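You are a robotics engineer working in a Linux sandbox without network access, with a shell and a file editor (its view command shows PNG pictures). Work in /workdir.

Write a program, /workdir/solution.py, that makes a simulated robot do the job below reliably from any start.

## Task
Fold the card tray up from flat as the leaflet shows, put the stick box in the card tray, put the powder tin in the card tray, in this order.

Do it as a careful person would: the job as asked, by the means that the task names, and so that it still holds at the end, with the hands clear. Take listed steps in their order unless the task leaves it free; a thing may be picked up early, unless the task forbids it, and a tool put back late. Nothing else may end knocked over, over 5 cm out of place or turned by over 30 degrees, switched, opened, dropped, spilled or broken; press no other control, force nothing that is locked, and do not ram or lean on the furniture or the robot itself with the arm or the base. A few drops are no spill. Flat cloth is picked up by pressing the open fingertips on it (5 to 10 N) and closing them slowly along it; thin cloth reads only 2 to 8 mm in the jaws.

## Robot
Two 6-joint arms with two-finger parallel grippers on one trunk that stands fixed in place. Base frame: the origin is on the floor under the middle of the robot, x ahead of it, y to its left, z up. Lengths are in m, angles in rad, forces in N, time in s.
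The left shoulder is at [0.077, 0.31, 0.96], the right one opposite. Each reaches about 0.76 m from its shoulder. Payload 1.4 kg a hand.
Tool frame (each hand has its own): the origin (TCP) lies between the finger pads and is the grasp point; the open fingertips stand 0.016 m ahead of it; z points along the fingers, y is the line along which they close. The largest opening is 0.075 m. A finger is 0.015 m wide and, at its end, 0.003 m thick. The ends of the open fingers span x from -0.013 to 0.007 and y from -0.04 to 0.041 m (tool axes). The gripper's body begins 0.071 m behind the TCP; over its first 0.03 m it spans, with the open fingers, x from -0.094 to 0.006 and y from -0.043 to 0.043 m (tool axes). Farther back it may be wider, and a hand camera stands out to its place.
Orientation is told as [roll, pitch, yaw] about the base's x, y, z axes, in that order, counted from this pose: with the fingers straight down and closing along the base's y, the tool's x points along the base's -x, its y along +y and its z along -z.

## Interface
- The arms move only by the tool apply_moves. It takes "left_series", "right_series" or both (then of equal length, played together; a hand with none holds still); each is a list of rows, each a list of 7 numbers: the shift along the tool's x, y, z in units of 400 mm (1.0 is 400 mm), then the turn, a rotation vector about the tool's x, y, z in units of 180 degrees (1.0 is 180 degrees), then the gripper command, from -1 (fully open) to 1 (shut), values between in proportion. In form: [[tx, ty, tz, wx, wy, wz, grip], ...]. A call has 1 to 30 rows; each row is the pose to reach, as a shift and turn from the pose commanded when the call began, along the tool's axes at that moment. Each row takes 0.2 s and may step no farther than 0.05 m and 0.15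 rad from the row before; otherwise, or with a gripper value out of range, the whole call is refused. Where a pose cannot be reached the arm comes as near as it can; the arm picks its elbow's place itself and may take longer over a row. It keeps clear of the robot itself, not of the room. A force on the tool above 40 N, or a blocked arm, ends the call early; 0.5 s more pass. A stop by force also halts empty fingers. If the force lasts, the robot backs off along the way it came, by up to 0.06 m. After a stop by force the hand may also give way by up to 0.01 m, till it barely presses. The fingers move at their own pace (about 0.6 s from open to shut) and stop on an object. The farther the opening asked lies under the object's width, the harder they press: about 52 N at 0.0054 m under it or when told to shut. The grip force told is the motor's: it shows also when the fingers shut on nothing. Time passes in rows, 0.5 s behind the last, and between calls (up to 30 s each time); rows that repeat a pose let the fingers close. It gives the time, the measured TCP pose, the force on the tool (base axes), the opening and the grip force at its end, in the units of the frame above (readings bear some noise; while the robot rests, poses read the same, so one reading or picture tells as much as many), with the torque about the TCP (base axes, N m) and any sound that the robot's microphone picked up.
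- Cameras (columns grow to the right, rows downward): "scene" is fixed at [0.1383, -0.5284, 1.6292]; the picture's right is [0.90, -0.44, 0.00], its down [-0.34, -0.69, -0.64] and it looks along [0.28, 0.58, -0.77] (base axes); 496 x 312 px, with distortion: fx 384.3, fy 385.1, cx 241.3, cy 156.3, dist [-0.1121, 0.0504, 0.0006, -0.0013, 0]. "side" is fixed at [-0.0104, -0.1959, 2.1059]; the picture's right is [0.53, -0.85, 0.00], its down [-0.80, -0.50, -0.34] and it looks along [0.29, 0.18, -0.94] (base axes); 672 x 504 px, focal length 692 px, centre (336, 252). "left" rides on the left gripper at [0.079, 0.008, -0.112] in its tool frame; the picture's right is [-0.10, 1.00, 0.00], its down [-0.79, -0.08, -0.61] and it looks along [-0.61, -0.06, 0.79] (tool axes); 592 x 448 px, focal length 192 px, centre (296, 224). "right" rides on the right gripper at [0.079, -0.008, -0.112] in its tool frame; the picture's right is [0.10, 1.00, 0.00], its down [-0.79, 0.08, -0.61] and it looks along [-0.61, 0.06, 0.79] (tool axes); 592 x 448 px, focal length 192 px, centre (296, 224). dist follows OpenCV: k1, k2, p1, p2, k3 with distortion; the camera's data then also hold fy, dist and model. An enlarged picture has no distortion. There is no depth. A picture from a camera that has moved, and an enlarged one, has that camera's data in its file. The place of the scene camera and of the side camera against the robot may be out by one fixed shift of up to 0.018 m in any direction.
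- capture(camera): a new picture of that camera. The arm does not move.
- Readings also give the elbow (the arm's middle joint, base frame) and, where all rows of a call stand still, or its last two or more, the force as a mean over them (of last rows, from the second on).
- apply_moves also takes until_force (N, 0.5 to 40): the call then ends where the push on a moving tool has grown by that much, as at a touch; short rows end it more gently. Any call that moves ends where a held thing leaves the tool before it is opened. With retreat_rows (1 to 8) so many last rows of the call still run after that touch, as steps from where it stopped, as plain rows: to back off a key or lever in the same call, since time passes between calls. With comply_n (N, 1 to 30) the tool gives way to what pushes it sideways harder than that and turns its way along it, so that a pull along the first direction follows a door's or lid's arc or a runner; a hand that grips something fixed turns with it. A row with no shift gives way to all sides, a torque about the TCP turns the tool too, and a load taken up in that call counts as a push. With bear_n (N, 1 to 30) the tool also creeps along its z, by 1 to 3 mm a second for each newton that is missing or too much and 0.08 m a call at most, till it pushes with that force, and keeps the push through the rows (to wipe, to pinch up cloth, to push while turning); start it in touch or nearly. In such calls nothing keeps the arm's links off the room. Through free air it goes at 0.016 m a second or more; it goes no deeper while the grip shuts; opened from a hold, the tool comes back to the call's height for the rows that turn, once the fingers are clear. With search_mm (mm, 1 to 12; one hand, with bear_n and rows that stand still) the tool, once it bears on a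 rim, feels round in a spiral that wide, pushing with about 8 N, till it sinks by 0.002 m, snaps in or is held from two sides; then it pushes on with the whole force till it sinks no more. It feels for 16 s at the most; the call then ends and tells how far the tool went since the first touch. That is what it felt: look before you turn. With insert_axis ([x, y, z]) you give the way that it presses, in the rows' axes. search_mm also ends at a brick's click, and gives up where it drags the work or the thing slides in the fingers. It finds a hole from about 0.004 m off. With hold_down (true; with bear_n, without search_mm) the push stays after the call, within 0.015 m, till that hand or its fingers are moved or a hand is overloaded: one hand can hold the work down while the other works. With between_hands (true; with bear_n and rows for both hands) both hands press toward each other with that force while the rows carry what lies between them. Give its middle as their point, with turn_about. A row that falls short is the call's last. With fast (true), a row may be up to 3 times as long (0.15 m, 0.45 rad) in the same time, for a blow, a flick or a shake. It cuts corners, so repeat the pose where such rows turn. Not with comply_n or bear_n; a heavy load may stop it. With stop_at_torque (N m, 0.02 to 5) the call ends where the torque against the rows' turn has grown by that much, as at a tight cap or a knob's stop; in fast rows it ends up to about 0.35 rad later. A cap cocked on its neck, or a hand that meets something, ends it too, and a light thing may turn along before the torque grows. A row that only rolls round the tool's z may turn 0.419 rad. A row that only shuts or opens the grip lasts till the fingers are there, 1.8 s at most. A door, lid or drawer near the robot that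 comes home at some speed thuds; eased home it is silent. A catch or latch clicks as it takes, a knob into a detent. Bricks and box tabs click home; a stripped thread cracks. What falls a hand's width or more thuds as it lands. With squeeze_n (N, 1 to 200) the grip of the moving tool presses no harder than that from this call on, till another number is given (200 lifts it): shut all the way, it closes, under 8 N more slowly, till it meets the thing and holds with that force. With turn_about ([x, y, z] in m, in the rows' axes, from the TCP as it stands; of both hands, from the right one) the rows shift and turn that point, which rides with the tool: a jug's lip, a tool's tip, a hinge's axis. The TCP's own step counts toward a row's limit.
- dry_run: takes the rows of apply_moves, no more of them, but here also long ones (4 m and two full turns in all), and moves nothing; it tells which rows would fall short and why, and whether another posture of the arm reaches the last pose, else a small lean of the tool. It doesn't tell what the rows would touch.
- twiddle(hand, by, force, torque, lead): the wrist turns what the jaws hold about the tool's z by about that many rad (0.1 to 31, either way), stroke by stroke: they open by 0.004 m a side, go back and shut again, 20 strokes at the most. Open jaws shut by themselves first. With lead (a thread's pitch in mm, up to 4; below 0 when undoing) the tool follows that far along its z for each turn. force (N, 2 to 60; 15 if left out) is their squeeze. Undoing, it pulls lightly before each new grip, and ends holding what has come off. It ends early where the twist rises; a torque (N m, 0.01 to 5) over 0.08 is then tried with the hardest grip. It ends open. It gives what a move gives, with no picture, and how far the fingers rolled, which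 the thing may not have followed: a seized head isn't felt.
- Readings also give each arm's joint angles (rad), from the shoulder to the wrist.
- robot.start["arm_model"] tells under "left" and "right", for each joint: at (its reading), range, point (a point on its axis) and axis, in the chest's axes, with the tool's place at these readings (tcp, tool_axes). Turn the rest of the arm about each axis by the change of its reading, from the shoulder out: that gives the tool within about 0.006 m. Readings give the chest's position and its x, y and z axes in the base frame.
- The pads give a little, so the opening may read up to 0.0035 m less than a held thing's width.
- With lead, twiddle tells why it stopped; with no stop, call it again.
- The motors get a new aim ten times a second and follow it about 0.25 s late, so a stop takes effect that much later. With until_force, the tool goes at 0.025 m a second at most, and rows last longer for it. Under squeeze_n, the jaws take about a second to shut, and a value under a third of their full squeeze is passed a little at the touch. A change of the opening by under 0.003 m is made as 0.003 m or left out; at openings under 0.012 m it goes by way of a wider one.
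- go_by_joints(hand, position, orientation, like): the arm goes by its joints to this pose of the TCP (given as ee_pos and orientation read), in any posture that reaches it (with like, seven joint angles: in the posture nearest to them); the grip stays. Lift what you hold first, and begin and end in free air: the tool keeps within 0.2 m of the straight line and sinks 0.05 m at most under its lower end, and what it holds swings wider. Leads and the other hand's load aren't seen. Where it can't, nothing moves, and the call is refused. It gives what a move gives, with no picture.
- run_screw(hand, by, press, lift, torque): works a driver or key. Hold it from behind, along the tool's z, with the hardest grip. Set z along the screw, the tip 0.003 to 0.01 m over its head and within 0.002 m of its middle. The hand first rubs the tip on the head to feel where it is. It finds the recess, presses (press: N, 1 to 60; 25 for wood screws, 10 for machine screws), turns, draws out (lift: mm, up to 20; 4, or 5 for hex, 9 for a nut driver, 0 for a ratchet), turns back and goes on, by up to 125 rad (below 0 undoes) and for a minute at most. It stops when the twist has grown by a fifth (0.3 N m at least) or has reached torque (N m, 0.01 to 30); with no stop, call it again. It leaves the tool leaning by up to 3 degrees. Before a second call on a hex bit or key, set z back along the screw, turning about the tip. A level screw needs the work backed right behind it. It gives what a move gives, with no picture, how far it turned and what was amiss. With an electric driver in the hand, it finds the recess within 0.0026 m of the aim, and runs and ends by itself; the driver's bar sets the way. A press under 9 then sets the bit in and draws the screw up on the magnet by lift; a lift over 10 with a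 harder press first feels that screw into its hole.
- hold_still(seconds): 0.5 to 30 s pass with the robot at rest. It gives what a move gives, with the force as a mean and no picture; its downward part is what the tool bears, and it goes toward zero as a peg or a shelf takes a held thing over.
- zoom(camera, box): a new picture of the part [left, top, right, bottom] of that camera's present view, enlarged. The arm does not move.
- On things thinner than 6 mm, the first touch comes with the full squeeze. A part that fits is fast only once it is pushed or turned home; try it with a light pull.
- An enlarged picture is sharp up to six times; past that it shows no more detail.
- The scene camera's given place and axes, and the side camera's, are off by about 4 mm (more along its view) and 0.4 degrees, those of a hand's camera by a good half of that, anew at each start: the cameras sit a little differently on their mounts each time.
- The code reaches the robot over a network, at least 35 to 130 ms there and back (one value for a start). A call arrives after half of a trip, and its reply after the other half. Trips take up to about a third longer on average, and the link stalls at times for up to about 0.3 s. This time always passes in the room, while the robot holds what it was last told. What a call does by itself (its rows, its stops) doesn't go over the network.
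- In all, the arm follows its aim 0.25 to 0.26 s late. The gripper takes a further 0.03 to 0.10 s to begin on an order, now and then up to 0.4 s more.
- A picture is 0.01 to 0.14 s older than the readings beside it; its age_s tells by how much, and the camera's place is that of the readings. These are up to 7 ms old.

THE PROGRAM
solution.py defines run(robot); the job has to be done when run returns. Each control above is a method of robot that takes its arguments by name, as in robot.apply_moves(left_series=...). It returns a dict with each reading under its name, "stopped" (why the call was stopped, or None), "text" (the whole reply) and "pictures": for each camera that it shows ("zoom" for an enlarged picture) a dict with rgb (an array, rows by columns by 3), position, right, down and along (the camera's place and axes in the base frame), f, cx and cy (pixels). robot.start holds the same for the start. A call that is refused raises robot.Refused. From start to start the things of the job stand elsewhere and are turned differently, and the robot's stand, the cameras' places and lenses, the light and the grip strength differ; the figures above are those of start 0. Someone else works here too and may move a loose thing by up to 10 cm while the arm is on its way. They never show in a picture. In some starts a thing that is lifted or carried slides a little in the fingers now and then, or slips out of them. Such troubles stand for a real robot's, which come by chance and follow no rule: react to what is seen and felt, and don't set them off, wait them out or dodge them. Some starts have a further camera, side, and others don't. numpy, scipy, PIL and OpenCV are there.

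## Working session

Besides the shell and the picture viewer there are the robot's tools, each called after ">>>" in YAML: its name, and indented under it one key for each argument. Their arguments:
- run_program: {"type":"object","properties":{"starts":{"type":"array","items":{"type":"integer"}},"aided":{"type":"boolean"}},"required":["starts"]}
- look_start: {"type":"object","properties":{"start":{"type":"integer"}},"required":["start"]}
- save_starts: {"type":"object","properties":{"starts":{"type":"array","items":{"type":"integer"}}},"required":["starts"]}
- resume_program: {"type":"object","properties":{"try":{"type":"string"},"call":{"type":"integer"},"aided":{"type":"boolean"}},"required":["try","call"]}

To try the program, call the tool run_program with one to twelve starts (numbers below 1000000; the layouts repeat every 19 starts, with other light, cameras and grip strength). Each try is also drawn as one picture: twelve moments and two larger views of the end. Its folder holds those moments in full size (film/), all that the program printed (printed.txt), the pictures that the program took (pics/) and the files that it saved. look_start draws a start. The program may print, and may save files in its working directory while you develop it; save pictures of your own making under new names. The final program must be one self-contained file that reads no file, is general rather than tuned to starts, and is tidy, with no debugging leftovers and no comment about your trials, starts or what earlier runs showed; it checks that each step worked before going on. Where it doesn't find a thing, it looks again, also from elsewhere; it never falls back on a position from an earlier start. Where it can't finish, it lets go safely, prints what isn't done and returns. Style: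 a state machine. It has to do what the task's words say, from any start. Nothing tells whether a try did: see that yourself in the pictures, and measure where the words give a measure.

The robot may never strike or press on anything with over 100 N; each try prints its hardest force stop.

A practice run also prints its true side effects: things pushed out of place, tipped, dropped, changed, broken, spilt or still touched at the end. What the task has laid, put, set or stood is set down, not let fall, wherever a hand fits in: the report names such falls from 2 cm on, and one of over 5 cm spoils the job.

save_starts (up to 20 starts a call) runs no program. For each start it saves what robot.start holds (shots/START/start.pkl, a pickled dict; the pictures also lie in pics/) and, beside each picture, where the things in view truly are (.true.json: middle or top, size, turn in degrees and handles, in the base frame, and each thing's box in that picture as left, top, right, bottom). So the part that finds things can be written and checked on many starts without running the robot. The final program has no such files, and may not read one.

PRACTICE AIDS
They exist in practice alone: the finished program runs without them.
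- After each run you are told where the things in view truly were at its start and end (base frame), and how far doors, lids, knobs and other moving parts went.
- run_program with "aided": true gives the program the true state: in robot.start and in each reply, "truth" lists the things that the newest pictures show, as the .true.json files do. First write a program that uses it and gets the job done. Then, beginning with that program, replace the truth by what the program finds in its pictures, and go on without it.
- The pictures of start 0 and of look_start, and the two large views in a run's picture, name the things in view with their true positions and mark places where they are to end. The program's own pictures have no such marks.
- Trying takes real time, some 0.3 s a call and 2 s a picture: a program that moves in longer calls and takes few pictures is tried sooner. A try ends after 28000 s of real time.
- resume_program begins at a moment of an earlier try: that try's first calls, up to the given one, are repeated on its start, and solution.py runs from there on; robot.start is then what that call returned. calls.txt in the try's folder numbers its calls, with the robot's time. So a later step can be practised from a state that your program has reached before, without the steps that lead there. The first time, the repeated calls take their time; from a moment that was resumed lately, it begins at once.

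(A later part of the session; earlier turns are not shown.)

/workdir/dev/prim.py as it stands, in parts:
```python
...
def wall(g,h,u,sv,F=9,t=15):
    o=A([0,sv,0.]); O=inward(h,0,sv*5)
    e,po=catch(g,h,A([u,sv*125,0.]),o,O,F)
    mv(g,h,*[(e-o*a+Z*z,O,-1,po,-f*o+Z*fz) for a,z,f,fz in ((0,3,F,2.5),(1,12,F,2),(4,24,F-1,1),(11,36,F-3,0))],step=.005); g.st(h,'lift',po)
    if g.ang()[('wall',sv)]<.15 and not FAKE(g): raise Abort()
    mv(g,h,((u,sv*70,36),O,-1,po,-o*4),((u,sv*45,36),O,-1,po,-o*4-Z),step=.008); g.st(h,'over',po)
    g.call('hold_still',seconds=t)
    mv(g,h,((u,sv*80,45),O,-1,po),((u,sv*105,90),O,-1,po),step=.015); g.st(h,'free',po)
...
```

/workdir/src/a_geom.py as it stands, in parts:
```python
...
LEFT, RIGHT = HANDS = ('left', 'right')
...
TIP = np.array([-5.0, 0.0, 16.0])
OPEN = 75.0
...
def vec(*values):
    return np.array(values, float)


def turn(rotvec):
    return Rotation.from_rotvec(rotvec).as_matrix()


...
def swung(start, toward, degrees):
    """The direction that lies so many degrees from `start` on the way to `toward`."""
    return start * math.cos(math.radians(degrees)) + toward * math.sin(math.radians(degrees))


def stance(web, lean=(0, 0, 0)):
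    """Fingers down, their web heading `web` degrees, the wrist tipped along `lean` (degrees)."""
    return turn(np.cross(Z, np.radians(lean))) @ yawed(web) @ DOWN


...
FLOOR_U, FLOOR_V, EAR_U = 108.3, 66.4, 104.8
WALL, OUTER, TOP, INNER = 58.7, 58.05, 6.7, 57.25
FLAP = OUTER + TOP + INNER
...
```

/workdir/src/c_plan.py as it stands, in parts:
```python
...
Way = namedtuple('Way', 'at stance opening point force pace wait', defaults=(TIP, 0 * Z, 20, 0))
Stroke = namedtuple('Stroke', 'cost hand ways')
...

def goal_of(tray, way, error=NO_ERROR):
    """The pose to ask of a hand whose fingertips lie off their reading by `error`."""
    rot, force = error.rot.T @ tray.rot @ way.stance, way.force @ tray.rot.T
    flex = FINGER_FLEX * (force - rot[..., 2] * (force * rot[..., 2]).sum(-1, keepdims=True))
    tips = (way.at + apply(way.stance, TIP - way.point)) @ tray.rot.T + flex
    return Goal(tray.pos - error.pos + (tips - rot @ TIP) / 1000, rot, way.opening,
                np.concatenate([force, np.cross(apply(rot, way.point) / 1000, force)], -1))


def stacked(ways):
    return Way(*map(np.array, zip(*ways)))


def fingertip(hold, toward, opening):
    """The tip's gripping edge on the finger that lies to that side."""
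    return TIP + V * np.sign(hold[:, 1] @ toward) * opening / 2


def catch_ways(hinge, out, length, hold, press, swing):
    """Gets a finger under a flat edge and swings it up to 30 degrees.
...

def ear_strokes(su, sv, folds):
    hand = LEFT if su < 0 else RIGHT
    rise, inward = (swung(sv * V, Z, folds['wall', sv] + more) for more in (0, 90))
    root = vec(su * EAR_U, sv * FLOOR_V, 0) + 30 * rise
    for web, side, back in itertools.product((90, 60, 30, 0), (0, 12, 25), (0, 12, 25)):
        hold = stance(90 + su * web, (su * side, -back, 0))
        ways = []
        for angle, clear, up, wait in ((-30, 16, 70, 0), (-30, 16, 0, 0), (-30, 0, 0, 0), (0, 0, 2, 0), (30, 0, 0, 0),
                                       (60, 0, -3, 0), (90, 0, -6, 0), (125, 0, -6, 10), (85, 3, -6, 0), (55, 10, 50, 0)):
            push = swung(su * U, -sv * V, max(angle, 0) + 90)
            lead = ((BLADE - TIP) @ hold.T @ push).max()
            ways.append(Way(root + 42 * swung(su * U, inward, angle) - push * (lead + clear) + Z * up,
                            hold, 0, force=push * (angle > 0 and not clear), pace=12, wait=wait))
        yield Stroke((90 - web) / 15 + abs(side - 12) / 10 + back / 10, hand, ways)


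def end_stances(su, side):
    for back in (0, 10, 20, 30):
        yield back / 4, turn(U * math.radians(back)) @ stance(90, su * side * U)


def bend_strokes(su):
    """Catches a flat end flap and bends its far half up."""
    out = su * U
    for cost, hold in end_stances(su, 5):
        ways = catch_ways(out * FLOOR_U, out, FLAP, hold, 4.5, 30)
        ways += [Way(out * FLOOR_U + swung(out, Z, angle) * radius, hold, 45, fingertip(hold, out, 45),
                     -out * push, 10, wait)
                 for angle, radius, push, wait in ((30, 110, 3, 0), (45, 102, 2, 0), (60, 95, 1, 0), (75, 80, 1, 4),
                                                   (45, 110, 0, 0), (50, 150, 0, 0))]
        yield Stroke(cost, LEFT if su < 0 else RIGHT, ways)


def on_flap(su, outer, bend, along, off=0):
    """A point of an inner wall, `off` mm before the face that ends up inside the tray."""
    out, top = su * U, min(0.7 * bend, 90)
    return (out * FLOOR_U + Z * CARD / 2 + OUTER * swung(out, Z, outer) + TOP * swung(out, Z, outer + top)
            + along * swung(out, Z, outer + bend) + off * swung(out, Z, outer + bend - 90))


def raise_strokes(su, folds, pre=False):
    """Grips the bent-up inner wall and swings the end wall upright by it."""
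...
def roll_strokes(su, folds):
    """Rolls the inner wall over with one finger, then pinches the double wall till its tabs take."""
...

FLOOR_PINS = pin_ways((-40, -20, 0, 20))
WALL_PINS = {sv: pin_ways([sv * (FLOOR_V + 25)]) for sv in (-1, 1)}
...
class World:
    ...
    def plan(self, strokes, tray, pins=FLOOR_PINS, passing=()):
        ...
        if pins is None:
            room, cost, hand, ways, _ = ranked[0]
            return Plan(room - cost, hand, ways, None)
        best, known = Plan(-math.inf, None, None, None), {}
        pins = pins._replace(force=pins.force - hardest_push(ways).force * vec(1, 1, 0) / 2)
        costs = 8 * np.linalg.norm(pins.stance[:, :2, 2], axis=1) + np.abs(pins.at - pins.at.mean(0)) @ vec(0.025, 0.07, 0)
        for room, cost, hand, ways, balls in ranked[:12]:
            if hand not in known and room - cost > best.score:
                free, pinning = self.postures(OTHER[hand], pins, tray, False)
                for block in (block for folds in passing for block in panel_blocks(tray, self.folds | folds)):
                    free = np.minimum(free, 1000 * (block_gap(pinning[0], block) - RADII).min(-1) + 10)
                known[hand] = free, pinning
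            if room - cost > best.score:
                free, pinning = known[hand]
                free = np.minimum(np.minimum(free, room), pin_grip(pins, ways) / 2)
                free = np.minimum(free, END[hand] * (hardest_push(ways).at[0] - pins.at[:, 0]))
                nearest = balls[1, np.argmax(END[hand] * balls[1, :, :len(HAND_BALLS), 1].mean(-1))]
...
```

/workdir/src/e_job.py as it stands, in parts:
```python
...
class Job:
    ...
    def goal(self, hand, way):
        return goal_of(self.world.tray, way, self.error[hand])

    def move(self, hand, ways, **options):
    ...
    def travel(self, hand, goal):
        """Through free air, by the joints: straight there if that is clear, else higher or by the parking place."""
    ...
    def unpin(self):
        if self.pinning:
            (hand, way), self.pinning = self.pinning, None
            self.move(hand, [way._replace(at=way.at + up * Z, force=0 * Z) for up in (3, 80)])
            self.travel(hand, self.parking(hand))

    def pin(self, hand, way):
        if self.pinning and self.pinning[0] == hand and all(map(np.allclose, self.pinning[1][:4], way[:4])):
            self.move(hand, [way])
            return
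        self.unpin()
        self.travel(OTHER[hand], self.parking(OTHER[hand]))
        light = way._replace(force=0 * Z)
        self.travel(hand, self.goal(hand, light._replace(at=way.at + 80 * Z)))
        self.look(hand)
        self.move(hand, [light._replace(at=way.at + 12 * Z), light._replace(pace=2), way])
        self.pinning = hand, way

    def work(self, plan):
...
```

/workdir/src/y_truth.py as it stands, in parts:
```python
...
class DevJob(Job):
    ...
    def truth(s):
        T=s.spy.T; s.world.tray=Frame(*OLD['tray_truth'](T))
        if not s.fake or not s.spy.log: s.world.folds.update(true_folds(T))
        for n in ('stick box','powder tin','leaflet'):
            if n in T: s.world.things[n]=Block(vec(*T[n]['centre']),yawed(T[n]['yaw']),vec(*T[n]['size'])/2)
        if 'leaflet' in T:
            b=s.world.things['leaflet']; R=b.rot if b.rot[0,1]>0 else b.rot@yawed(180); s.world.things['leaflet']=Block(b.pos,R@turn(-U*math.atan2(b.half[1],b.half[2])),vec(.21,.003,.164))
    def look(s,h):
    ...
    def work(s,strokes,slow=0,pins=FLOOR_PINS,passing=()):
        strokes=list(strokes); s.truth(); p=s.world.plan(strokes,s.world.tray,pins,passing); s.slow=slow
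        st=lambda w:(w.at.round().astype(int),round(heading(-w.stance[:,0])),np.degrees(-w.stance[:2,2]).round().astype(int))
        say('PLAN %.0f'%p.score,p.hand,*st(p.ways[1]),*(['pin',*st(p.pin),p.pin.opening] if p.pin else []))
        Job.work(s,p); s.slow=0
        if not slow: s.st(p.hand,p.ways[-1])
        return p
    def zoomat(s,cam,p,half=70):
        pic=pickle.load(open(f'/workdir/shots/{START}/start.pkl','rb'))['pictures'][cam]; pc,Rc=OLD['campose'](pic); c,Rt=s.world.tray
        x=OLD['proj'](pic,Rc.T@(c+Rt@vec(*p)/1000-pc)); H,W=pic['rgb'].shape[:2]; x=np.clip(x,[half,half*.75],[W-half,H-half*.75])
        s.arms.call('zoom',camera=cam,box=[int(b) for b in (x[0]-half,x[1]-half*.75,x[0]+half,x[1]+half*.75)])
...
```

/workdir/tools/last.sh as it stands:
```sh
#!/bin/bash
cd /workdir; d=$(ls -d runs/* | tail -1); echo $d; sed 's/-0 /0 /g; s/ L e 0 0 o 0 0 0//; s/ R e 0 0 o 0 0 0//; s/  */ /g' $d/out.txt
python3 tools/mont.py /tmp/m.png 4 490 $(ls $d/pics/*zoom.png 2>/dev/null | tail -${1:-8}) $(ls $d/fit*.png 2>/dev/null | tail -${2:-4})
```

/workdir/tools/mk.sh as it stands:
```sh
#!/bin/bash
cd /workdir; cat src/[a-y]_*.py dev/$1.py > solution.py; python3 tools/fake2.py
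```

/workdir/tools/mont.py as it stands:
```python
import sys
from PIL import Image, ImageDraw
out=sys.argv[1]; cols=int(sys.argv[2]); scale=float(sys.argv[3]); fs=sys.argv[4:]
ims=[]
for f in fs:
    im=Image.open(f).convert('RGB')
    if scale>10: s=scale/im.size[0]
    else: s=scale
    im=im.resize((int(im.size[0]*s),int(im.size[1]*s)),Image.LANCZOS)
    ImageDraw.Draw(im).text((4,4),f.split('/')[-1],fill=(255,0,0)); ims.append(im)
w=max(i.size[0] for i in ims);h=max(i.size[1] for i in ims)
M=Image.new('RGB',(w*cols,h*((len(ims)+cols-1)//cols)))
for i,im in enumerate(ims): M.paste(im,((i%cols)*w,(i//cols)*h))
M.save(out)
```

View /tmp/m.png

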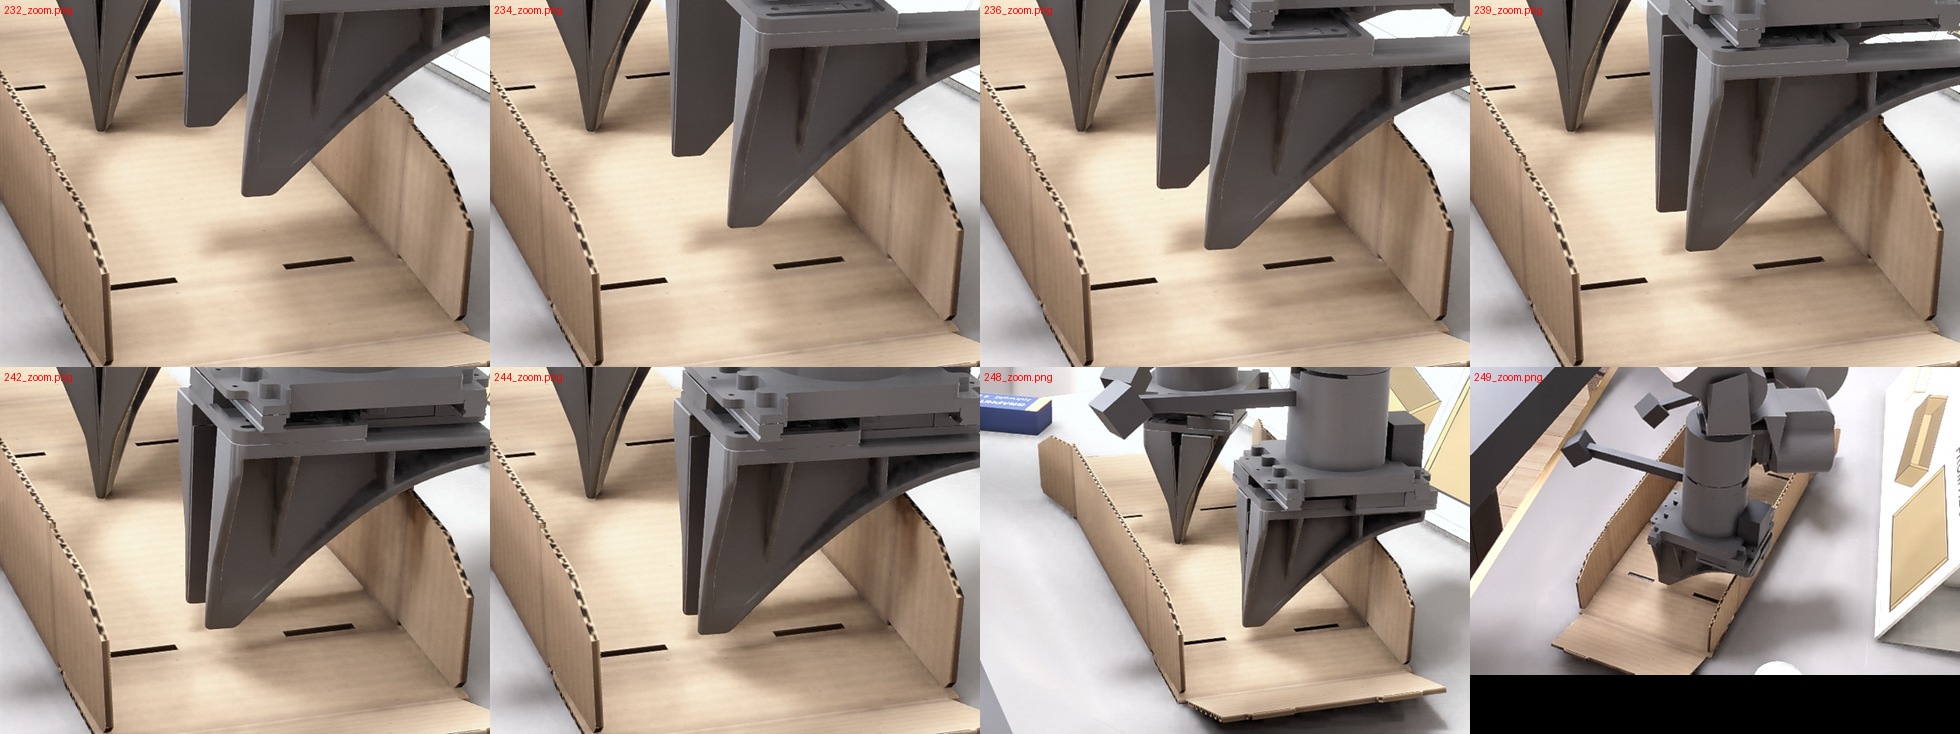

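```bash
cd /workdir && python3 - <<'E'
p='src/c_plan.py'; s=open(p).read()
a=s.index("BLADE = "); b=s.index("def goal_of")
s=s[:a]+'''# Points on the two edges of the shut fingers, from their tip.
BLADE = np.array([(x, side * (3 + up / 10 + up ** 2 / 330), -up) for up in range(0, 50, 4)
                  for x in (7 + up / 18, -8 - up * 0.95) for side in (1, -1)])


'''+s[b:]
a=s.index("def ear_strokes"); b=s.index("def end_stances")
s=s[:a]+'''def ear_strokes(su, sv, folds):
    """Sweeps an ear in with shut fingers. A touch low down and far out is best: it spares the wall."""
    rise, inward = (swung(sv * V, Z, min(folds['wall', sv], 90) + more) for more in (0, 90))
    root, start = vec(su * EAR_U, sv * FLOOR_V, 0) + 24 * rise, folds['ear', su, sv]
    for web, side, back in itertools.product(range(120, -31, -30), (0, 15, 30), (-8, 0, 12, 24)):
        hold, ways, cost = stance(90 + su * web, (su * side, -back, 0)), [], side / 30 + abs(back) / 24
        blade = BLADE @ hold.T
        blade = blade[blade[:, 2] < 31]
        path = [(start, 14, 66, 0), (start, 14, 0, 0)] + [(angle, 0, 0, 0) for angle in np.linspace(start, 105, 5)]
        for angle, clear, up, wait in path + [(135, 0, 0, 8), (95, 3, 0, 0), (75, 8, 0, 0), (75, 8, 66, 0)]:
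            along, push = (swung(su * U, inward, angle + more) for more in (0, 90))
            touch = blade[(blade @ push).argmax()]
            at = root + (50 - touch @ along / 2) * along - push * (touch @ push + clear) + Z * up
            ways.append(Way(at, hold, 0, force=push * (not clear), pace=12, wait=wait))
            cost += (24 + touch[2]) / 25 * (angle < 40) + max(-touch @ along - 12, 0) / 20
        yield Stroke(cost, LEFT if su < 0 else RIGHT, ways)


'''+s[b:]
open(p,'w').write(s)
E
cat > dev/e9.py <<'E'
STATE=('045_start16',110); START=16
def exp(g):
    f=g.world.folds
    for su,sv in ((-1,-1),(-1,1),(1,-1),(1,1)):
        g.work(ear_strokes(su,sv,f),4)
        if g.fake: f['ear',su,sv]=75
    g.zoomat('side',(0,0,20),110)
    g.each=lambda h,i: i in (12,14,16,17,18,19) and g.zoomat('side',(190,0,30),70)
    g.work(bend_strokes(1),7); g.truth()
E
tools/mk.sh e9
```

```text
PLAN 10 left [-125 -155   20] 116 [-29   8] pin [0 0 2] 30 [0 0] 0
PLAN 8 left [-142  122   15] 90 [  0 -23] pin [80  0  2] 30 [0 0] 0
PLAN 9 right [ 152 -111   22] 146 [29  0] pin [-50 -20   2] 90 [0 0] 0
PLAN 8 right [140 110  17] 180 [15  0] pin [-80 -20   2] 90 [0 0] 0
PLAN 19 right [240   0  12] 90 [5 0] pin [-20 -20   2] 150 [0 0] 0
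calls 218 rows 839 9.0 s
```

```bash
cd /workdir && python3 - <<'E'
p='src/c_plan.py'; s=open(p).read()
s=s.replace("blade[:, 2] < 31","blade[:, 2] < 28")
s=s.replace("cost += (24 + touch[2]) / 25 * (angle < 40)","cost += (touch[2] / 20 + touch @ push / 8) * (angle < 40)")
open(p,'w').write(s)
E
tools/mk.sh e9
```

```text
PLAN 8 left [-142  -98   23] -2 [-15 -12] pin [50  0  2] 90 [0 0] 0
PLAN 3 left [-145  106   18] 0 [0 0] pin [ 80 -40   2] 30 [0 0] 0
PLAN 5 right [ 141 -103   22] 180 [15  0] pin [-80   0   2] 90 [0 0] 0
PLAN 5 right [141 105  18] 179 [15  8] pin [-80 -20   2] 90 [0 0] 0
PLAN 19 right [240   0  12] 90 [5 0] pin [-20 -20   2] 150 [0 0] 0
calls 216 rows 833 5.7 s
```

>>> resume_program:
  try: "045_start16"
  call: 110
  aided: true

```text
start 16: the program ran to its end; ended at 570 s after 107 calls; force stops 0; side effects: card tray is still touched; picture: runs/046_start16/film.png
truly, at the start (base frame, m): card tray middle [0.376, 0.059, 0.743], turned -70.0 degrees; stick box middle [0.294, 0.352, 0.753], turned 146.0 degrees; card tray inside top [0.379, 0.06, 0.745], turned -70.0 degrees; powder tin middle [0.504, -0.207, 0.764], turned -92.0 degrees; card tray left outer wall middle [0.329, 0.189, 0.743], turned to 0.0 degrees (shut 90.0, open 0.0); card tray left wall top middle [0.319, 0.219, 0.743], turned to 0.0 degrees (shut 90.0, open 0.0); card tray left inner wall middle [0.308, 0.249, 0.743], turned to 0.0 degrees (shut 90.0, open 0.0); card tray left back ear middle [0.419, 0.217, 0.743], turned to 0.0 degrees (shut 90.0, open 0.0); card tray left front ear middle [0.242, 0.154, 0.743], turned to 0.0 degrees (shut 90.0, open 0.0); card tray back wall middle [0.466, 0.091, 0.743], turned to 0.0 degrees (shut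 90.0, open 0.0); card tray front wall middle [0.285, 0.027, 0.743], turned to 0.0 degrees (shut 90.0, open 0.0); leaflet middle [0.62, 0.127, 0.874], turned -80.0 degrees; card tray right outer wall middle [0.422, -0.071, 0.743], turned to 0.0 degrees (shut 90.0, open 0.0); card tray right back ear middle [0.51, -0.036, 0.743], turned to 0.0 degrees (shut 90.0, open 0.0); card tray right front ear middle [0.332, -0.1, 0.743], turned to 0.0 degrees (shut 90.0, open 0.0); card tray right wall top middle [0.433, -0.101, 0.743], turned to 0.0 degrees (shut 90.0, open 0.0)
truly, at the end (base frame, m): card tray middle [0.359, -0.002, 0.743], turned -94.0 degrees; stick box middle [0.294, 0.352, 0.753], turned 146.0 degrees; card tray inside top [0.363, -0.002, 0.745], turned -94.0 degrees; powder tin middle [0.504, -0.207, 0.764], turned -92.0 degrees; card tray front wall middle [0.291, 0.002, 0.772], turned to 87.6 degrees (shut 90.0, open 0.0); card tray back wall middle [0.426, -0.006, 0.772], turned to 87.4 degrees (shut 90.0, open 0.0); card tray right inner wall middle [0.346, -0.198, 0.762], turned to -0.5 degrees (shut 90.0, open 0.0); card tray left front ear middle [0.306, 0.135, 0.771], turned to 13.5 degrees (shut 90.0, open 0.0); card tray left outer wall middle [0.367, 0.135, 0.744], turned to 0.5 degrees (shut 90.0, open 0.0); card tray right front ear middle [0.283, -0.132, 0.771], turned to 0.4 degrees (shut 90.0, open 0.0); card tray right wall top middle [0.348, -0.171, 0.746], turned to 31.1 degrees (shut 90.0, open 0.0); card tray right back ear middle [0.417, -0.141, 0.771], turned to 1.4 degrees (shut 90.0, open 0.0); card tray right outer wall middle [0.35, -0.139, 0.744], turned to 0.5 degrees (shut 90.0, open 0.0); card tray left back ear middle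 [0.434, 0.128, 0.771], turned to 1.2 degrees (shut 90.0, open 0.0); card tray left wall top middle [0.369, 0.167, 0.744], turned to 1.1 degrees (shut 90.0, open 0.0); card tray left inner wall middle [0.371, 0.199, 0.745], turned to 1.2 degrees (shut 90.0, open 0.0)
truly, parts that move: card tray left outer wall turns from 90 (shut) to 0 (open) degrees: 0 at the start, -4.7 to 0.9 on the way, 0.5 at the end; card tray left wall top turns from 90 (shut) to 0 (open) degrees: 0 at the start, 0 to 3.3 on the way, 1.1 at the end; card tray left inner wall turns from 90 (shut) to 0 (open) degrees: 0 at the start, 0 to 1.3 on the way, 1.2 at the end; card tray left back ear turns from 90 (shut) to 0 (open) degrees: 0 at the start, -13 to 16.1 on the way, 1.2 at the end; card tray left front ear turns from 90 (shut) to 0 (open) degrees: 0 at the start, -27.9 to 32.8 on the way, 13.5 at the end; card tray back wall turns from 90 (shut) to 0 (open) degrees: 0 at the start, 0 to 116.6 on the way, 87.4 at the end; card tray front wall turns from 90 (shut) to 0 (open) degrees: 0 at the start, 0 to 146.8 on the way, 87.6 at the end; card tray right outer wall turns from 90 (shut) to 0 (open) degrees: 0 at the start, -3 to 2.1 on the way, 0.5 at the end
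```

```bash
cd /workdir && tools/last.sh 8 0
```

```text
runs/046_start16
PLAN 8 left [-142 -98 23] -2 [-15 -12] pin [50 0 2] 90 [0 0] 0
115 look r 211 0.32 [-2 -5 2] [ 1.8 -0.2 -0.8] True
121 l [-138 -23 26] [-18 -25 -1] F [ -9 -10 12] w0 W 94 81 L e 29 -13 R e -13 -13
122 l [-113 -11 26] [-44 -38 0] F [-12 -10 16] w0 W 94 81 L e 29 -13 R e -13 -13
124 l [-88 -19 26] [-70 -29 2] F [-15 -5 13] w0 W 94 81 L e 32 -13 R e -13 -13
125 l [-125 -12 26] [-32 -35 0] F [-1 -1 8] w0 W 94 81 L e 32 -13 R e -13 -13
126 l [-146 -25 26] [-10 -19 -2] F [0 0 5] w0 W 94 81 L e 33 -13 R e -13 -13
127 l [-146 -25 92] [-2 1 1] F [ 1 3 -3] w0 W 88 81 L e 15 -13 R e -13 -13
PLAN 3 left [-145 106 18] 0 [0 0] pin [ 80 -40 2] 30 [0 0] 0
133 look r 135 0.32 [-4 -2 0] [ 0.9 -0.8 -1.3] True
138 look l 85 0.32 [-1 -1 -1] [-0.6 -0.5 -0.1] True
139 l [-148 32 30] [-11 12 1] F [-4 8 -1] w0 W 88 108 L e 15 16 o -4 2 1 R e -13 -13 o 1 0 0 MOVED [0 0 2] 0.3 1
140 l [-122 17 32] [-12 17 6] F [-2 5 -1] w0 W 88 117 L e 15 12 o -5 3 1 R e -13 -13 o 1 0 0 MOVED [-2 -4 2] 2.4 1
142 l [-93 26 31] [ 2 17 5] F [-4 -3 2] w0 W 88 114 L e 15 2 o 0 1 1 R e -13 -13 o 1 0 0 MOVED [-2 -4 0] 2.4 0
143 l [-134 18 32] [ 7 19 5] F [1 1 0] w0 W 88 116 L e 15 2 o 0 1 1 R e -13 -13 o 1 0 0 MOVED [-3 -6 0] 2.9 0
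144 l [-157 34 30] [ 3 10 0] F [-3 -7 1] w0 W 88 105 L e 15 6 o 0 1 1 R e -13 -13 o 1 0 0 MOVED [-3 -6 0] 2.9 0
145 l [-157 34 96] [-3 -1 -2] F [ 0 -1 -4] w0 W 88 87 L e 15 1 o 0 1 1 R e -13 -13 o 1 0 0 MOVED [-3 -6 0] 3.4 0
PLAN 6 right [ 145 -101 23] 180 [0 0] pin [-80 0 2] 120 [0 0] 0
152 look l 137 0.37 [ 2 -2 -2] [ 0.1 -2. 0.3] True
158 r [148 -27 26] [ 19 -32 0] F [ 7 -9 4] w0 W 97 87 L e 15 1 o 0 1 1 R e 15 -13
159 r [122 -12 26] [ 42 -48 4] F [11 -8 3] w0 W 98 87 L e 15 1 o 0 1 1 R e 15 -13
161 r [ 94 -20 26] [ 51 -41 11] F [11 -5 7] w0 W 97 87 L e 14 1 o 0 1 1 R e 15 -13
162 r [134 -13 26] [ 15 -37 8] F [-3 -3 7] w0 W 98 87 L e 14 1 o 0 1 1 R e 15 -13 MOVED [0 4 0] 1.6 0
163 r [156 -29 26] [ -5 -20 6] F [-5 -2 4] w0 W 98 87 L e 14 1 o 0 1 1 R e 15 -13 MOVED [0 4 0] 1.6 0
164 r [156 -29 92] [ 0 -1 -1] F [ 0 -2 -4] w0 W 88 87 L e 14 1 o 0 1 1 R e 0 -13 MOVED [0 4 0] 1.6 0
PLAN 6 right [141 100 23] 179 [15 8] pin [-80 -20 2] 120 [0 0] 0
169 look l 158 0.43 [ 2 -1 -3] [-0.1 -2.4 0.3] True
174 look r 92 0.32 [ 2 -6 5] [ 2.4 -0.1 -1.6] True
175 r [138 24 26] [ 0 31 4] F [ 2 10 0] w0 W 88 104 L e 14 1 o 0 1 1 R e 0 15 o -2 2 0
176 r [113 12 26] [ 3 44 7] F [ 2 12 -1] w0 W 88 106 L e 14 1 o 1 1 1 R e 0 15 o -3 2 0 MOVED [ 1 -2 1] -0.8 1
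178 r [87 21 26] [20 37 9] F [9 0 2] w0 W 88 106 L e 14 1 o 1 1 1 R e 0 14 o -2 2 0 MOVED [ 0 -2 1] -0.8 1
179 r [125 12 26] [-6 31 5] F [ 0 2 -1] w0 W 88 104 L e 14 1 o 0 1 1 R e 0 12 o -1 1 0 MOVED [ 4 -10 1] -5.0 0
180 r [146 26 26] [-2 13 3] F [-1 -1 1] w0 W 88 100 L e 14 1 o 0 1 1 R e 0 10 o 0 1 0 MOVED [ 5 -11 0] -5.6 0
181 r [146 26 92] [ 6 1 -2] F [ 0 0 -1] w0 W 88 88 L e 14 1 o 0 1 1 R e 0 1 o 0 1 0 MOVED [ 5 -11 0] -5.8 0
PLAN 19 right [240 0 12] 90 [5 0] pin [-20 -20 2] 150 [0 0] 0
188 look l 109 0.58 [ 4 -9 -5] [ 1.6 -3.8 0.5] True
191 look r 166 0.32 [ 2 -4 3] [ 2.4 2. -0.5] True
193 look r 121 0.33 [ 0 -2 4] [ 2.2 -1. -0.6] True
196 r [214 0 61] [-13 -2 -4] F [ 3 0 -3] w75 W 88 87 L e 14 1 o 0 1 1 R e 0 1 o 2 43 14
197 r [226 0 32] [-16 1 -3] F [1 0 2] w75 W 88 87 L e 14 1 o 0 1 1 R e 0 1 o 2 36 8
198 r [229 0 17] [-2 -2 -2] F [ 0 -2 2] w75 W 88 87 L e 14 1 o 0 1 1 R e 0 1 o 1 21 1
199 r [240 0 16] [-3 -2 -3] F [-3 3 -2] w75 W 88 87 L e 14 1 o 0 1 1 R e 0 1 o 1 21 1
200 r [240 0 5] [-3 -1 -1] F [-1 0 1] w75 W 88 87 L e 14 1 o 0 1 1 R e 0 1 o 1 21 1
201 r [230 0 5] [-8 -2 -1] F [ 5 -3 3] w75 W 88 87 L e 14 1 o 0 1 1 R e 0 1 o 0 22 2
202 r [228 0 21] [-14 -1 -1] F [ 3 -2 -3] w75 W 88 87 L e 14 1 o 0 1 1 R e 0 1 o 2 30 5
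204 r [223 0 42] [-16 2 -2] F [ 2 0 -4] w75 W 88 87 L e 14 1 o 0 1 1 R e 0 1 o 2 39 9
205 r [214 0 61] [-18 1 -5] F [ 3 -3 -3] w75 W 88 87 L e 14 1 o 0 1 1 R e 0 1 o 2 50 11
207 r [204 0 55] [-12 2 0] F [0 0 3] w45 W 88 87 L e 14 1 o 0 1 1 R e 0 1 o 2 57 10
208 r [180 0 72] [-9 -1 -1] F [-1 0 -2] w45 W 88 87 L e 14 1 o 0 1 1 R e 0 1 o 0 31 0
210 r [156 0 82] [-7 -1 -1] F [ 3 -5 0] w45 W 88 87 L e 14 1 o 0 1 1 R e 0 1 o 0 31 0
213 r [129 0 77] [-8 -1 -1] F [ 3 -4 1] w45 W 88 87 L e 14 1 o 0 1 1 R e 0 1 o 0 31 0
215 r [186 0 78] [-3 -1 -1] F [-4 6 -1] w45 W 88 87 L e 14 1 o 0 1 1 R e 0 1 o 0 31 0
217 r [205 0 115] [-2 -2 0] F [ 0 -2 -3] w45 W 88 87 L e 14 1 o 0 1 1 R e 0 1 o 0 31 0
```

View /tmp/m.png

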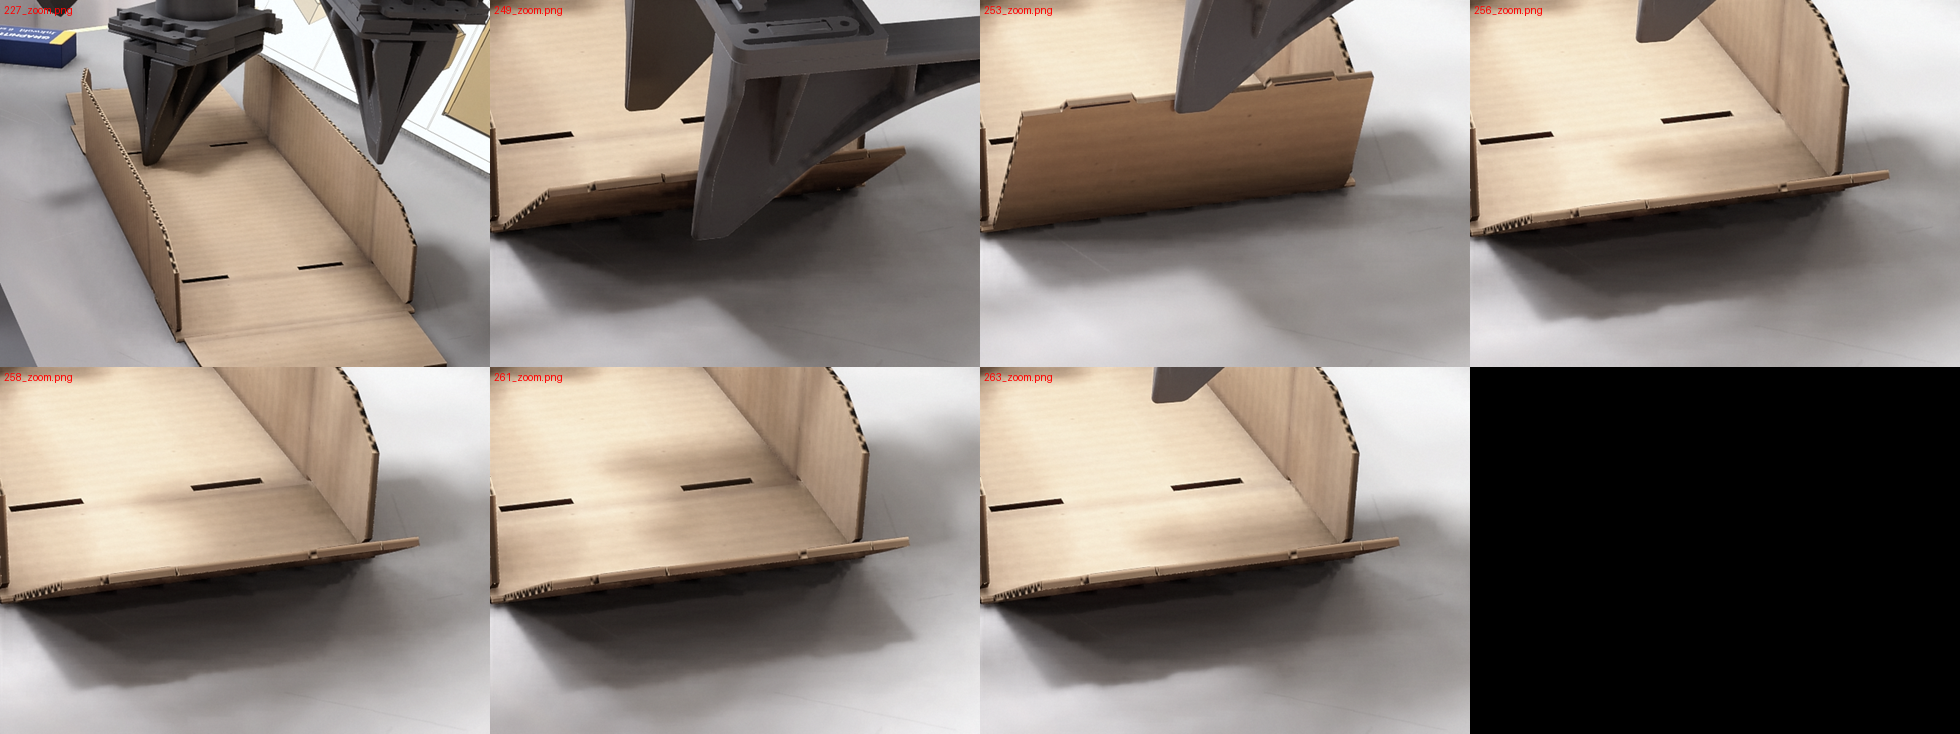

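```bash
cd /workdir
python3 - <<'E'
p='src/c_plan.py'; s=open(p).read()
s=s.replace("""FLOOR_PINS = """,'''def wall_grips(sv):
    """The ways to hold a long wall a little short of upright, pressing the tray down by it."""
    ways = []
    for web, side, u in itertools.product((0, 180), (-15, 0, 15), range(-60, 61, 20)):
        hold = turn(U * sv * math.radians(-8)) @ stance(web, side * U)
        ways.append(Way(vec(u, sv * FLOOR_V, 0) + 30 * swung(sv * V, Z, 82), hold, 0, TIP, -14 * Z))
    return stacked(ways)


WALL_GRIPS = {sv: wall_grips(sv) for sv in (-1, 1)}
FLOOR_PINS = ''',1)
a=s.index("def bend_strokes"); b=s.index("def on_flap")
s=s[:a]+'''def bend_strokes(su):
    """Catches a flat end flap and bends its far half up."""
    out = su * U
    for cost, hold in end_stances(su, 5):
        ways = catch_ways(out * FLOOR_U, out, FLAP, hold, 4.5, 30)[:7]
        ways += [Way(out * (FLOOR_U + OUTER) + swung(out, Z, angle) * radius, hold, gap, fingertip(hold, out, gap),
                     -out * push, 8, wait)
                 for angle, radius, push, gap, wait in ((25, 64, 4, OPEN, 0), (45, 64, 3, OPEN, 0), (65, 62, 2.5, 45, 0), (90, 56, 2.5, 30, 0),
                                                        (118, 52, 3, 24, 5), (70, 52, 0, 30, 0), (45, 60, 0, 45, 0), (68, 115, 0, 45, 0))]
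        yield Stroke(cost, LEFT if su < 0 else RIGHT, ways)


'''+s[b:]
open(p,'w').write(s)
p='src/e_job.py'; s=open(p).read()
s=s.replace("""            self.move(hand, [way._replace(at=way.at + up * Z, force=0 * Z) for up in (3, 80)])
""","""            light = way._replace(force=0 * Z)
            if way.at[2] > 20:
                self.move(hand, [light, light._replace(opening=50, wait=0.5)])
                light = light._replace(opening=50)
            self.move(hand, [light._replace(at=way.at + 3 * Z), light._replace(at=way.at * vec(1, 1, 0) + 85 * Z)])
""")
s=s.replace("""        light = way._replace(force=0 * Z)
        self.travel(hand, self.goal(hand, light._replace(at=way.at + 80 * Z)))
        self.look(hand)
        self.move(hand, [light._replace(at=way.at + 12 * Z), light._replace(pace=2), way])
""","""        light = way._replace(force=0 * Z, opening=50 if way.at[2] > 20 else way.opening)
        self.travel(hand, self.goal(hand, light._replace(at=way.at * vec(1, 1, 0) + 85 * Z)))
        self.look(hand)
        if way.at[2] > 20:
            self.move(hand, [light, light._replace(opening=0, wait=0.5), way])
        else:
            self.move(hand, [light._replace(at=way.at + 12 * Z), light._replace(pace=2), way])
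""")
open(p,'w').write(s)
E
cat > dev/e9.py <<'E'
STATE=('045_start16',110); START=16
def exp(g):
    f=g.world.folds
    for su,sv in ((-1,-1),(-1,1),(1,-1),(1,1)):
        g.work(ear_strokes(su,sv,f),6,WALL_GRIPS[sv]); g.truth()
        if g.fake: f['ear',su,sv]=75
        if f['ear',su,sv]<50: return
    g.zoomat('side',(0,0,20),110)
    g.work(bend_strokes(1),8); g.truth()
    if g.fake: f['outer',1]=6; f['top',1]=55
    if f['top',1]<35: return
    g.work(raise_strokes(1,f),5)
    if g.fake: f['outer',1]=35; f['top',1]=55
    g.truth()
    g.each=lambda h,i: i in (3,5,7,9,10) and g.zoomat('side',(90,0,40),70)
    g.work(roll_strokes(1,f),3)
    g.zoomat('side',(0,0,20),110); g.zoomat('scene',(0,0,20),80)
E
tools/mk.sh e9
```

```text
PLAN -11 left [-137  -99   23] -4 [-28 -11] pin [ 60 -71  30] 180 [ 0 -8] 0
PLAN -15 left [-141  108   17] 0 [-15   0] pin [40 71 30] -2 [15  8] 0
PLAN -14 right [ 141 -103   22] 180 [15  0] pin [-60 -71  30] -2 [-15  -8] 0
PLAN -14 right [141 105  18] 179 [15  8] pin [-60  71  30] 2 [-15   8] 0
PLAN 19 right [240   0  12] 90 [5 0] pin [-20 -20   2] 150 [0 0] 0
PLAN 2 right [189   0  40] 90 [0 0] pin [-50 -40   2] 90 [-14   0] 0
PLAN 7 right [183   0  85] 90 [0 0] pin [-20 -20   2] 150 [0 0] 0
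calls 255 rows 1086 4.4 s
```

```bash
cd /workdir && sed -i 's/self.postures(OTHER\[hand\], pins, tray, False)/self.postures(OTHER[hand], pins, tray, pins.at[0, 2] > 20)/' src/c_plan.py && tools/mk.sh e9
```

```text
PLAN 4 left [-137  -99   23] -4 [-28 -11] pin [ 60 -71  30] -178 [15 -8] 0
PLAN -3 left [-134  120   16] -4 [-28 -11] pin [60 71 30] 178 [15  8] 0
PLAN 2 right [ 135 -107   22] 180 [29  0] pin [-60 -71  30] -2 [-15  -8] 0
PLAN 1 right [143 108  18] 149 [15  8] pin [-60  71  30] -178 [-15   8] 0
PLAN 19 right [240   0  12] 90 [5 0] pin [-20 -20   2] 150 [0 0] 0
PLAN 2 right [189   0  40] 90 [0 0] pin [-50 -40   2] 90 [-14   0] 0
PLAN 7 right [183   0  85] 90 [0 0] pin [-20 -20   2] 150 [0 0] 0
calls 255 rows 1076 4.6 s
```

>>> resume_program:
  try: "045_start16"
  call: 110
  aided: true

```text
start 16: the program ran to its end; ended at 548 s after 97 calls; force stops 0; side effects: card tray is still touched; picture: runs/047_start16/film.png
truly, at the start (base frame, m): card tray middle [0.376, 0.059, 0.743], turned -70.0 degrees; stick box middle [0.294, 0.352, 0.753], turned 146.0 degrees; card tray inside top [0.379, 0.06, 0.745], turned -70.0 degrees; powder tin middle [0.504, -0.207, 0.764], turned -92.0 degrees; card tray left outer wall middle [0.329, 0.189, 0.743], turned to 0.0 degrees (shut 90.0, open 0.0); card tray left wall top middle [0.319, 0.219, 0.743], turned to 0.0 degrees (shut 90.0, open 0.0); card tray left inner wall middle [0.308, 0.249, 0.743], turned to 0.0 degrees (shut 90.0, open 0.0); card tray left back ear middle [0.419, 0.217, 0.743], turned to 0.0 degrees (shut 90.0, open 0.0); card tray left front ear middle [0.242, 0.154, 0.743], turned to 0.0 degrees (shut 90.0, open 0.0); card tray back wall middle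 [0.466, 0.091, 0.743], turned to 0.0 degrees (shut 90.0, open 0.0); card tray front wall middle [0.285, 0.027, 0.743], turned to 0.0 degrees (shut 90.0, open 0.0); leaflet middle [0.62, 0.127, 0.874], turned -80.0 degrees; card tray right outer wall middle [0.422, -0.071, 0.743], turned to 0.0 degrees (shut 90.0, open 0.0); card tray right back ear middle [0.51, -0.036, 0.743], turned to 0.0 degrees (shut 90.0, open 0.0); card tray right front ear middle [0.332, -0.1, 0.743], turned to 0.0 degrees (shut 90.0, open 0.0); card tray right wall top middle [0.433, -0.101, 0.743], turned to 0.0 degrees (shut 90.0, open 0.0)
truly, at the end (base frame, m): card tray middle [0.362, 0.003, 0.743], turned -95.0 degrees; stick box middle [0.294, 0.352, 0.753], turned 146.0 degrees; card tray inside top [0.366, 0.003, 0.745], turned -95.0 degrees; powder tin middle [0.504, -0.207, 0.764], turned -92.0 degrees; card tray front wall middle [0.292, 0.009, 0.772], turned to 82.1 degrees (shut 90.0, open 0.0); card tray back wall middle [0.434, -0.003, 0.772], turned to 79.0 degrees (shut 90.0, open 0.0); card tray left front ear middle [0.33, 0.117, 0.775], turned to 78.8 degrees (shut 90.0, open 0.0); card tray left back ear middle [0.417, 0.117, 0.776], turned to 64.1 degrees (shut 90.0, open 0.0); card tray right front ear middle [0.311, -0.104, 0.775], turned to 79.0 degrees (shut 90.0, open 0.0); card tray right wall top middle [0.348, -0.166, 0.744], turned to -0.3 degrees (shut 90.0, open 0.0); card tray right inner wall middle [0.345, -0.198, 0.744], turned to -0.6 degrees (shut 90.0, open 0.0); card tray left outer wall middle [0.373, 0.14, 0.744], turned to 0.8 degrees (shut 90.0, open 0.0); card tray right back ear middle [0.396, -0.111, 0.776], turned to 79.2 degrees (shut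 90.0, open 0.0); card tray right outer wall middle [0.35, -0.134, 0.744], turned to 0.9 degrees (shut 90.0, open 0.0); card tray left wall top middle [0.376, 0.172, 0.744], turned to 0.0 degrees (shut 90.0, open 0.0); card tray left inner wall middle [0.379, 0.204, 0.745], turned to 0.0 degrees (shut 90.0, open 0.0)
truly, parts that move: card tray left outer wall turns from 90 (shut) to 0 (open) degrees: 0 at the start, 0 to 1 on the way, 0.8 at the end; card tray left wall top turns from 90 (shut) to 0 (open) degrees: 0 at the start, 0 to 0 on the way, 0 at the end; card tray left inner wall turns from 90 (shut) to 0 (open) degrees: 0 at the start, 0 to 0 on the way, 0 at the end; card tray left back ear turns from 90 (shut) to 0 (open) degrees: 0 at the start, -13 to 135.2 on the way, 64.1 at the end; card tray left front ear turns from 90 (shut) to 0 (open) degrees: 0 at the start, -13.4 to 134.4 on the way, 78.8 at the end; card tray back wall turns from 90 (shut) to 0 (open) degrees: 0 at the start, 0 to 80.7 on the way, 79 at the end; card tray front wall turns from 90 (shut) to 0 (open) degrees: 0 at the start, 0 to 87.5 on the way, 82.1 at the end; card tray right outer wall turns from 90 (shut) to 0 (open) degrees: 0 at the start, 0 to 4.5 on the way, 0.9 at the end
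```

```bash
cd /workdir && tools/last.sh 8 0 | grep -v look
```

```text
runs/047_start16
PLAN 4 left [-137 -99 23] -4 [-28 -11] pin [ 60 -71 30] -178 [15 -8] 0
124 l [-81 -23 26] [ 1 -4 -1] F [-2 0 2] w0 W 85 81 L e 134 -13 R e -13 -13
125 l [-116 -13 26] [-1 -1 0] F [ 3 1 -2] w0 W 85 81 L e 86 -13 R e -13 -13
126 l [-137 -24 26] [0 0 0] F [ 1 6 -3] w0 W 85 81 L e 79 -13 R e -13 -13
127 l [-137 -24 92] [-1 -1 0] F [ 0 -1 -4] w0 W 85 81 L e 79 -13 R e -13 -13
PLAN -9 left [-140 115 16] -2 [-15 -12] pin [60 71 30] 178 [15 8] 0
143 l [-84 33 30] [2 6 3] F [-3 -4 1] w0 W 85 78 L e 79 135 R e -13 -13 MOVED [ 1 -2 0] 0.8 0
144 l [-124 22 32] [-1 1 1] F [ 2 5 -2] w0 W 85 78 L e 79 85 R e -13 -13 MOVED [ 1 -2 0] 0.8 0
145 l [-148 35 30] [-2 -2 -1] F [-1 -4 0] w0 W 85 78 L e 79 80 R e -13 -13 MOVED [ 1 -2 0] 0.8 0
146 l [-148 35 96] [-2 -1 -1] F [ 0 -3 -2] w0 W 85 78 L e 79 80 R e -13 -13 MOVED [ 1 -2 0] 0.8 0
PLAN -3 right [ 140 -110 20] 179 [15 8] pin [-60 -71 30] -2 [-15 -8] 0
162 r [ 85 -27 27] [-1 -4 -1] F [ 3 -3 1] w0 W 82 79 L e 79 80 R e 134 -13
163 r [124 -17 28] [-1 0 -1] F [-3 4 -2] w0 W 82 79 L e 79 80 R e 91 -13
164 r [147 -31 27] [-1 0 -1] F [-2 3 -2] w0 W 82 79 L e 79 80 R e 79 -13
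165 r [147 -31 93] [ 1 -2 -1] F [ 0 -2 -4] w0 W 82 79 L e 79 80 R e 79 -13
PLAN 1 right [141 110 16] 180 [15 0] pin [-60 71 30] -178 [-15 8] 0
182 r [85 30 32] [-2 5 1] F [ 3 -2 1] w0 W 82 78 L e 79 56 o 1 0 0 R e 79 135 MOVED [-2 -1 -1] -0.3 0
183 r [124 20 33] [0 1 0] F [-2 2 0] w0 W 82 78 L e 79 56 o 1 0 0 R e 79 88
184 r [147 34 31] [ 0 -2 -1] F [ 0 -2 2] w0 W 82 78 L e 79 56 o 1 0 0 R e 79 79
185 r [147 34 97] [ 1 -1 -1] F [ 0 0 -3] w0 W 82 78 L e 79 56 o 1 0 0 R e 79 79 MOVED [-2 -1 -1] -0.0 0
PLAN 19 right [240 0 12] 90 [5 0] pin [-20 0 2] 120 [0 0] 0
201 r [193 0 56] [-12 0 1] F [ 1 1 -3] w45 W 82 79 L e 79 64 o 1 0 0 R e 79 79 o 1 0 -1
202 r [166 0 56] [-14 0 -1] F [ 3 -5 0] w30 W 82 79 L e 79 64 o 1 0 0 R e 79 79 o 1 0 -1
204 r [142 0 46] [-21 4 1] F [ 3 -4 1] w24 W 82 79 L e 79 64 o 1 0 0 R e 79 79 o 1 0 -1
205 r [184 0 49] [-4 2 -1] F [-2 4 -2] w30 W 82 79 L e 79 64 o 1 0 0 R e 79 79 o 1 0 -1
206 r [209 0 42] [-2 -1 -1] F [-1 4 -1] w45 W 82 79 L e 79 64 o 1 0 0 R e 79 79 o 1 0 -1
207 r [209 0 107] [-2 -2 -1] F [ 0 0 -3] w45 W 82 79 L e 79 64 o 1 0 0 R e 79 79 o 1 0 -1
```

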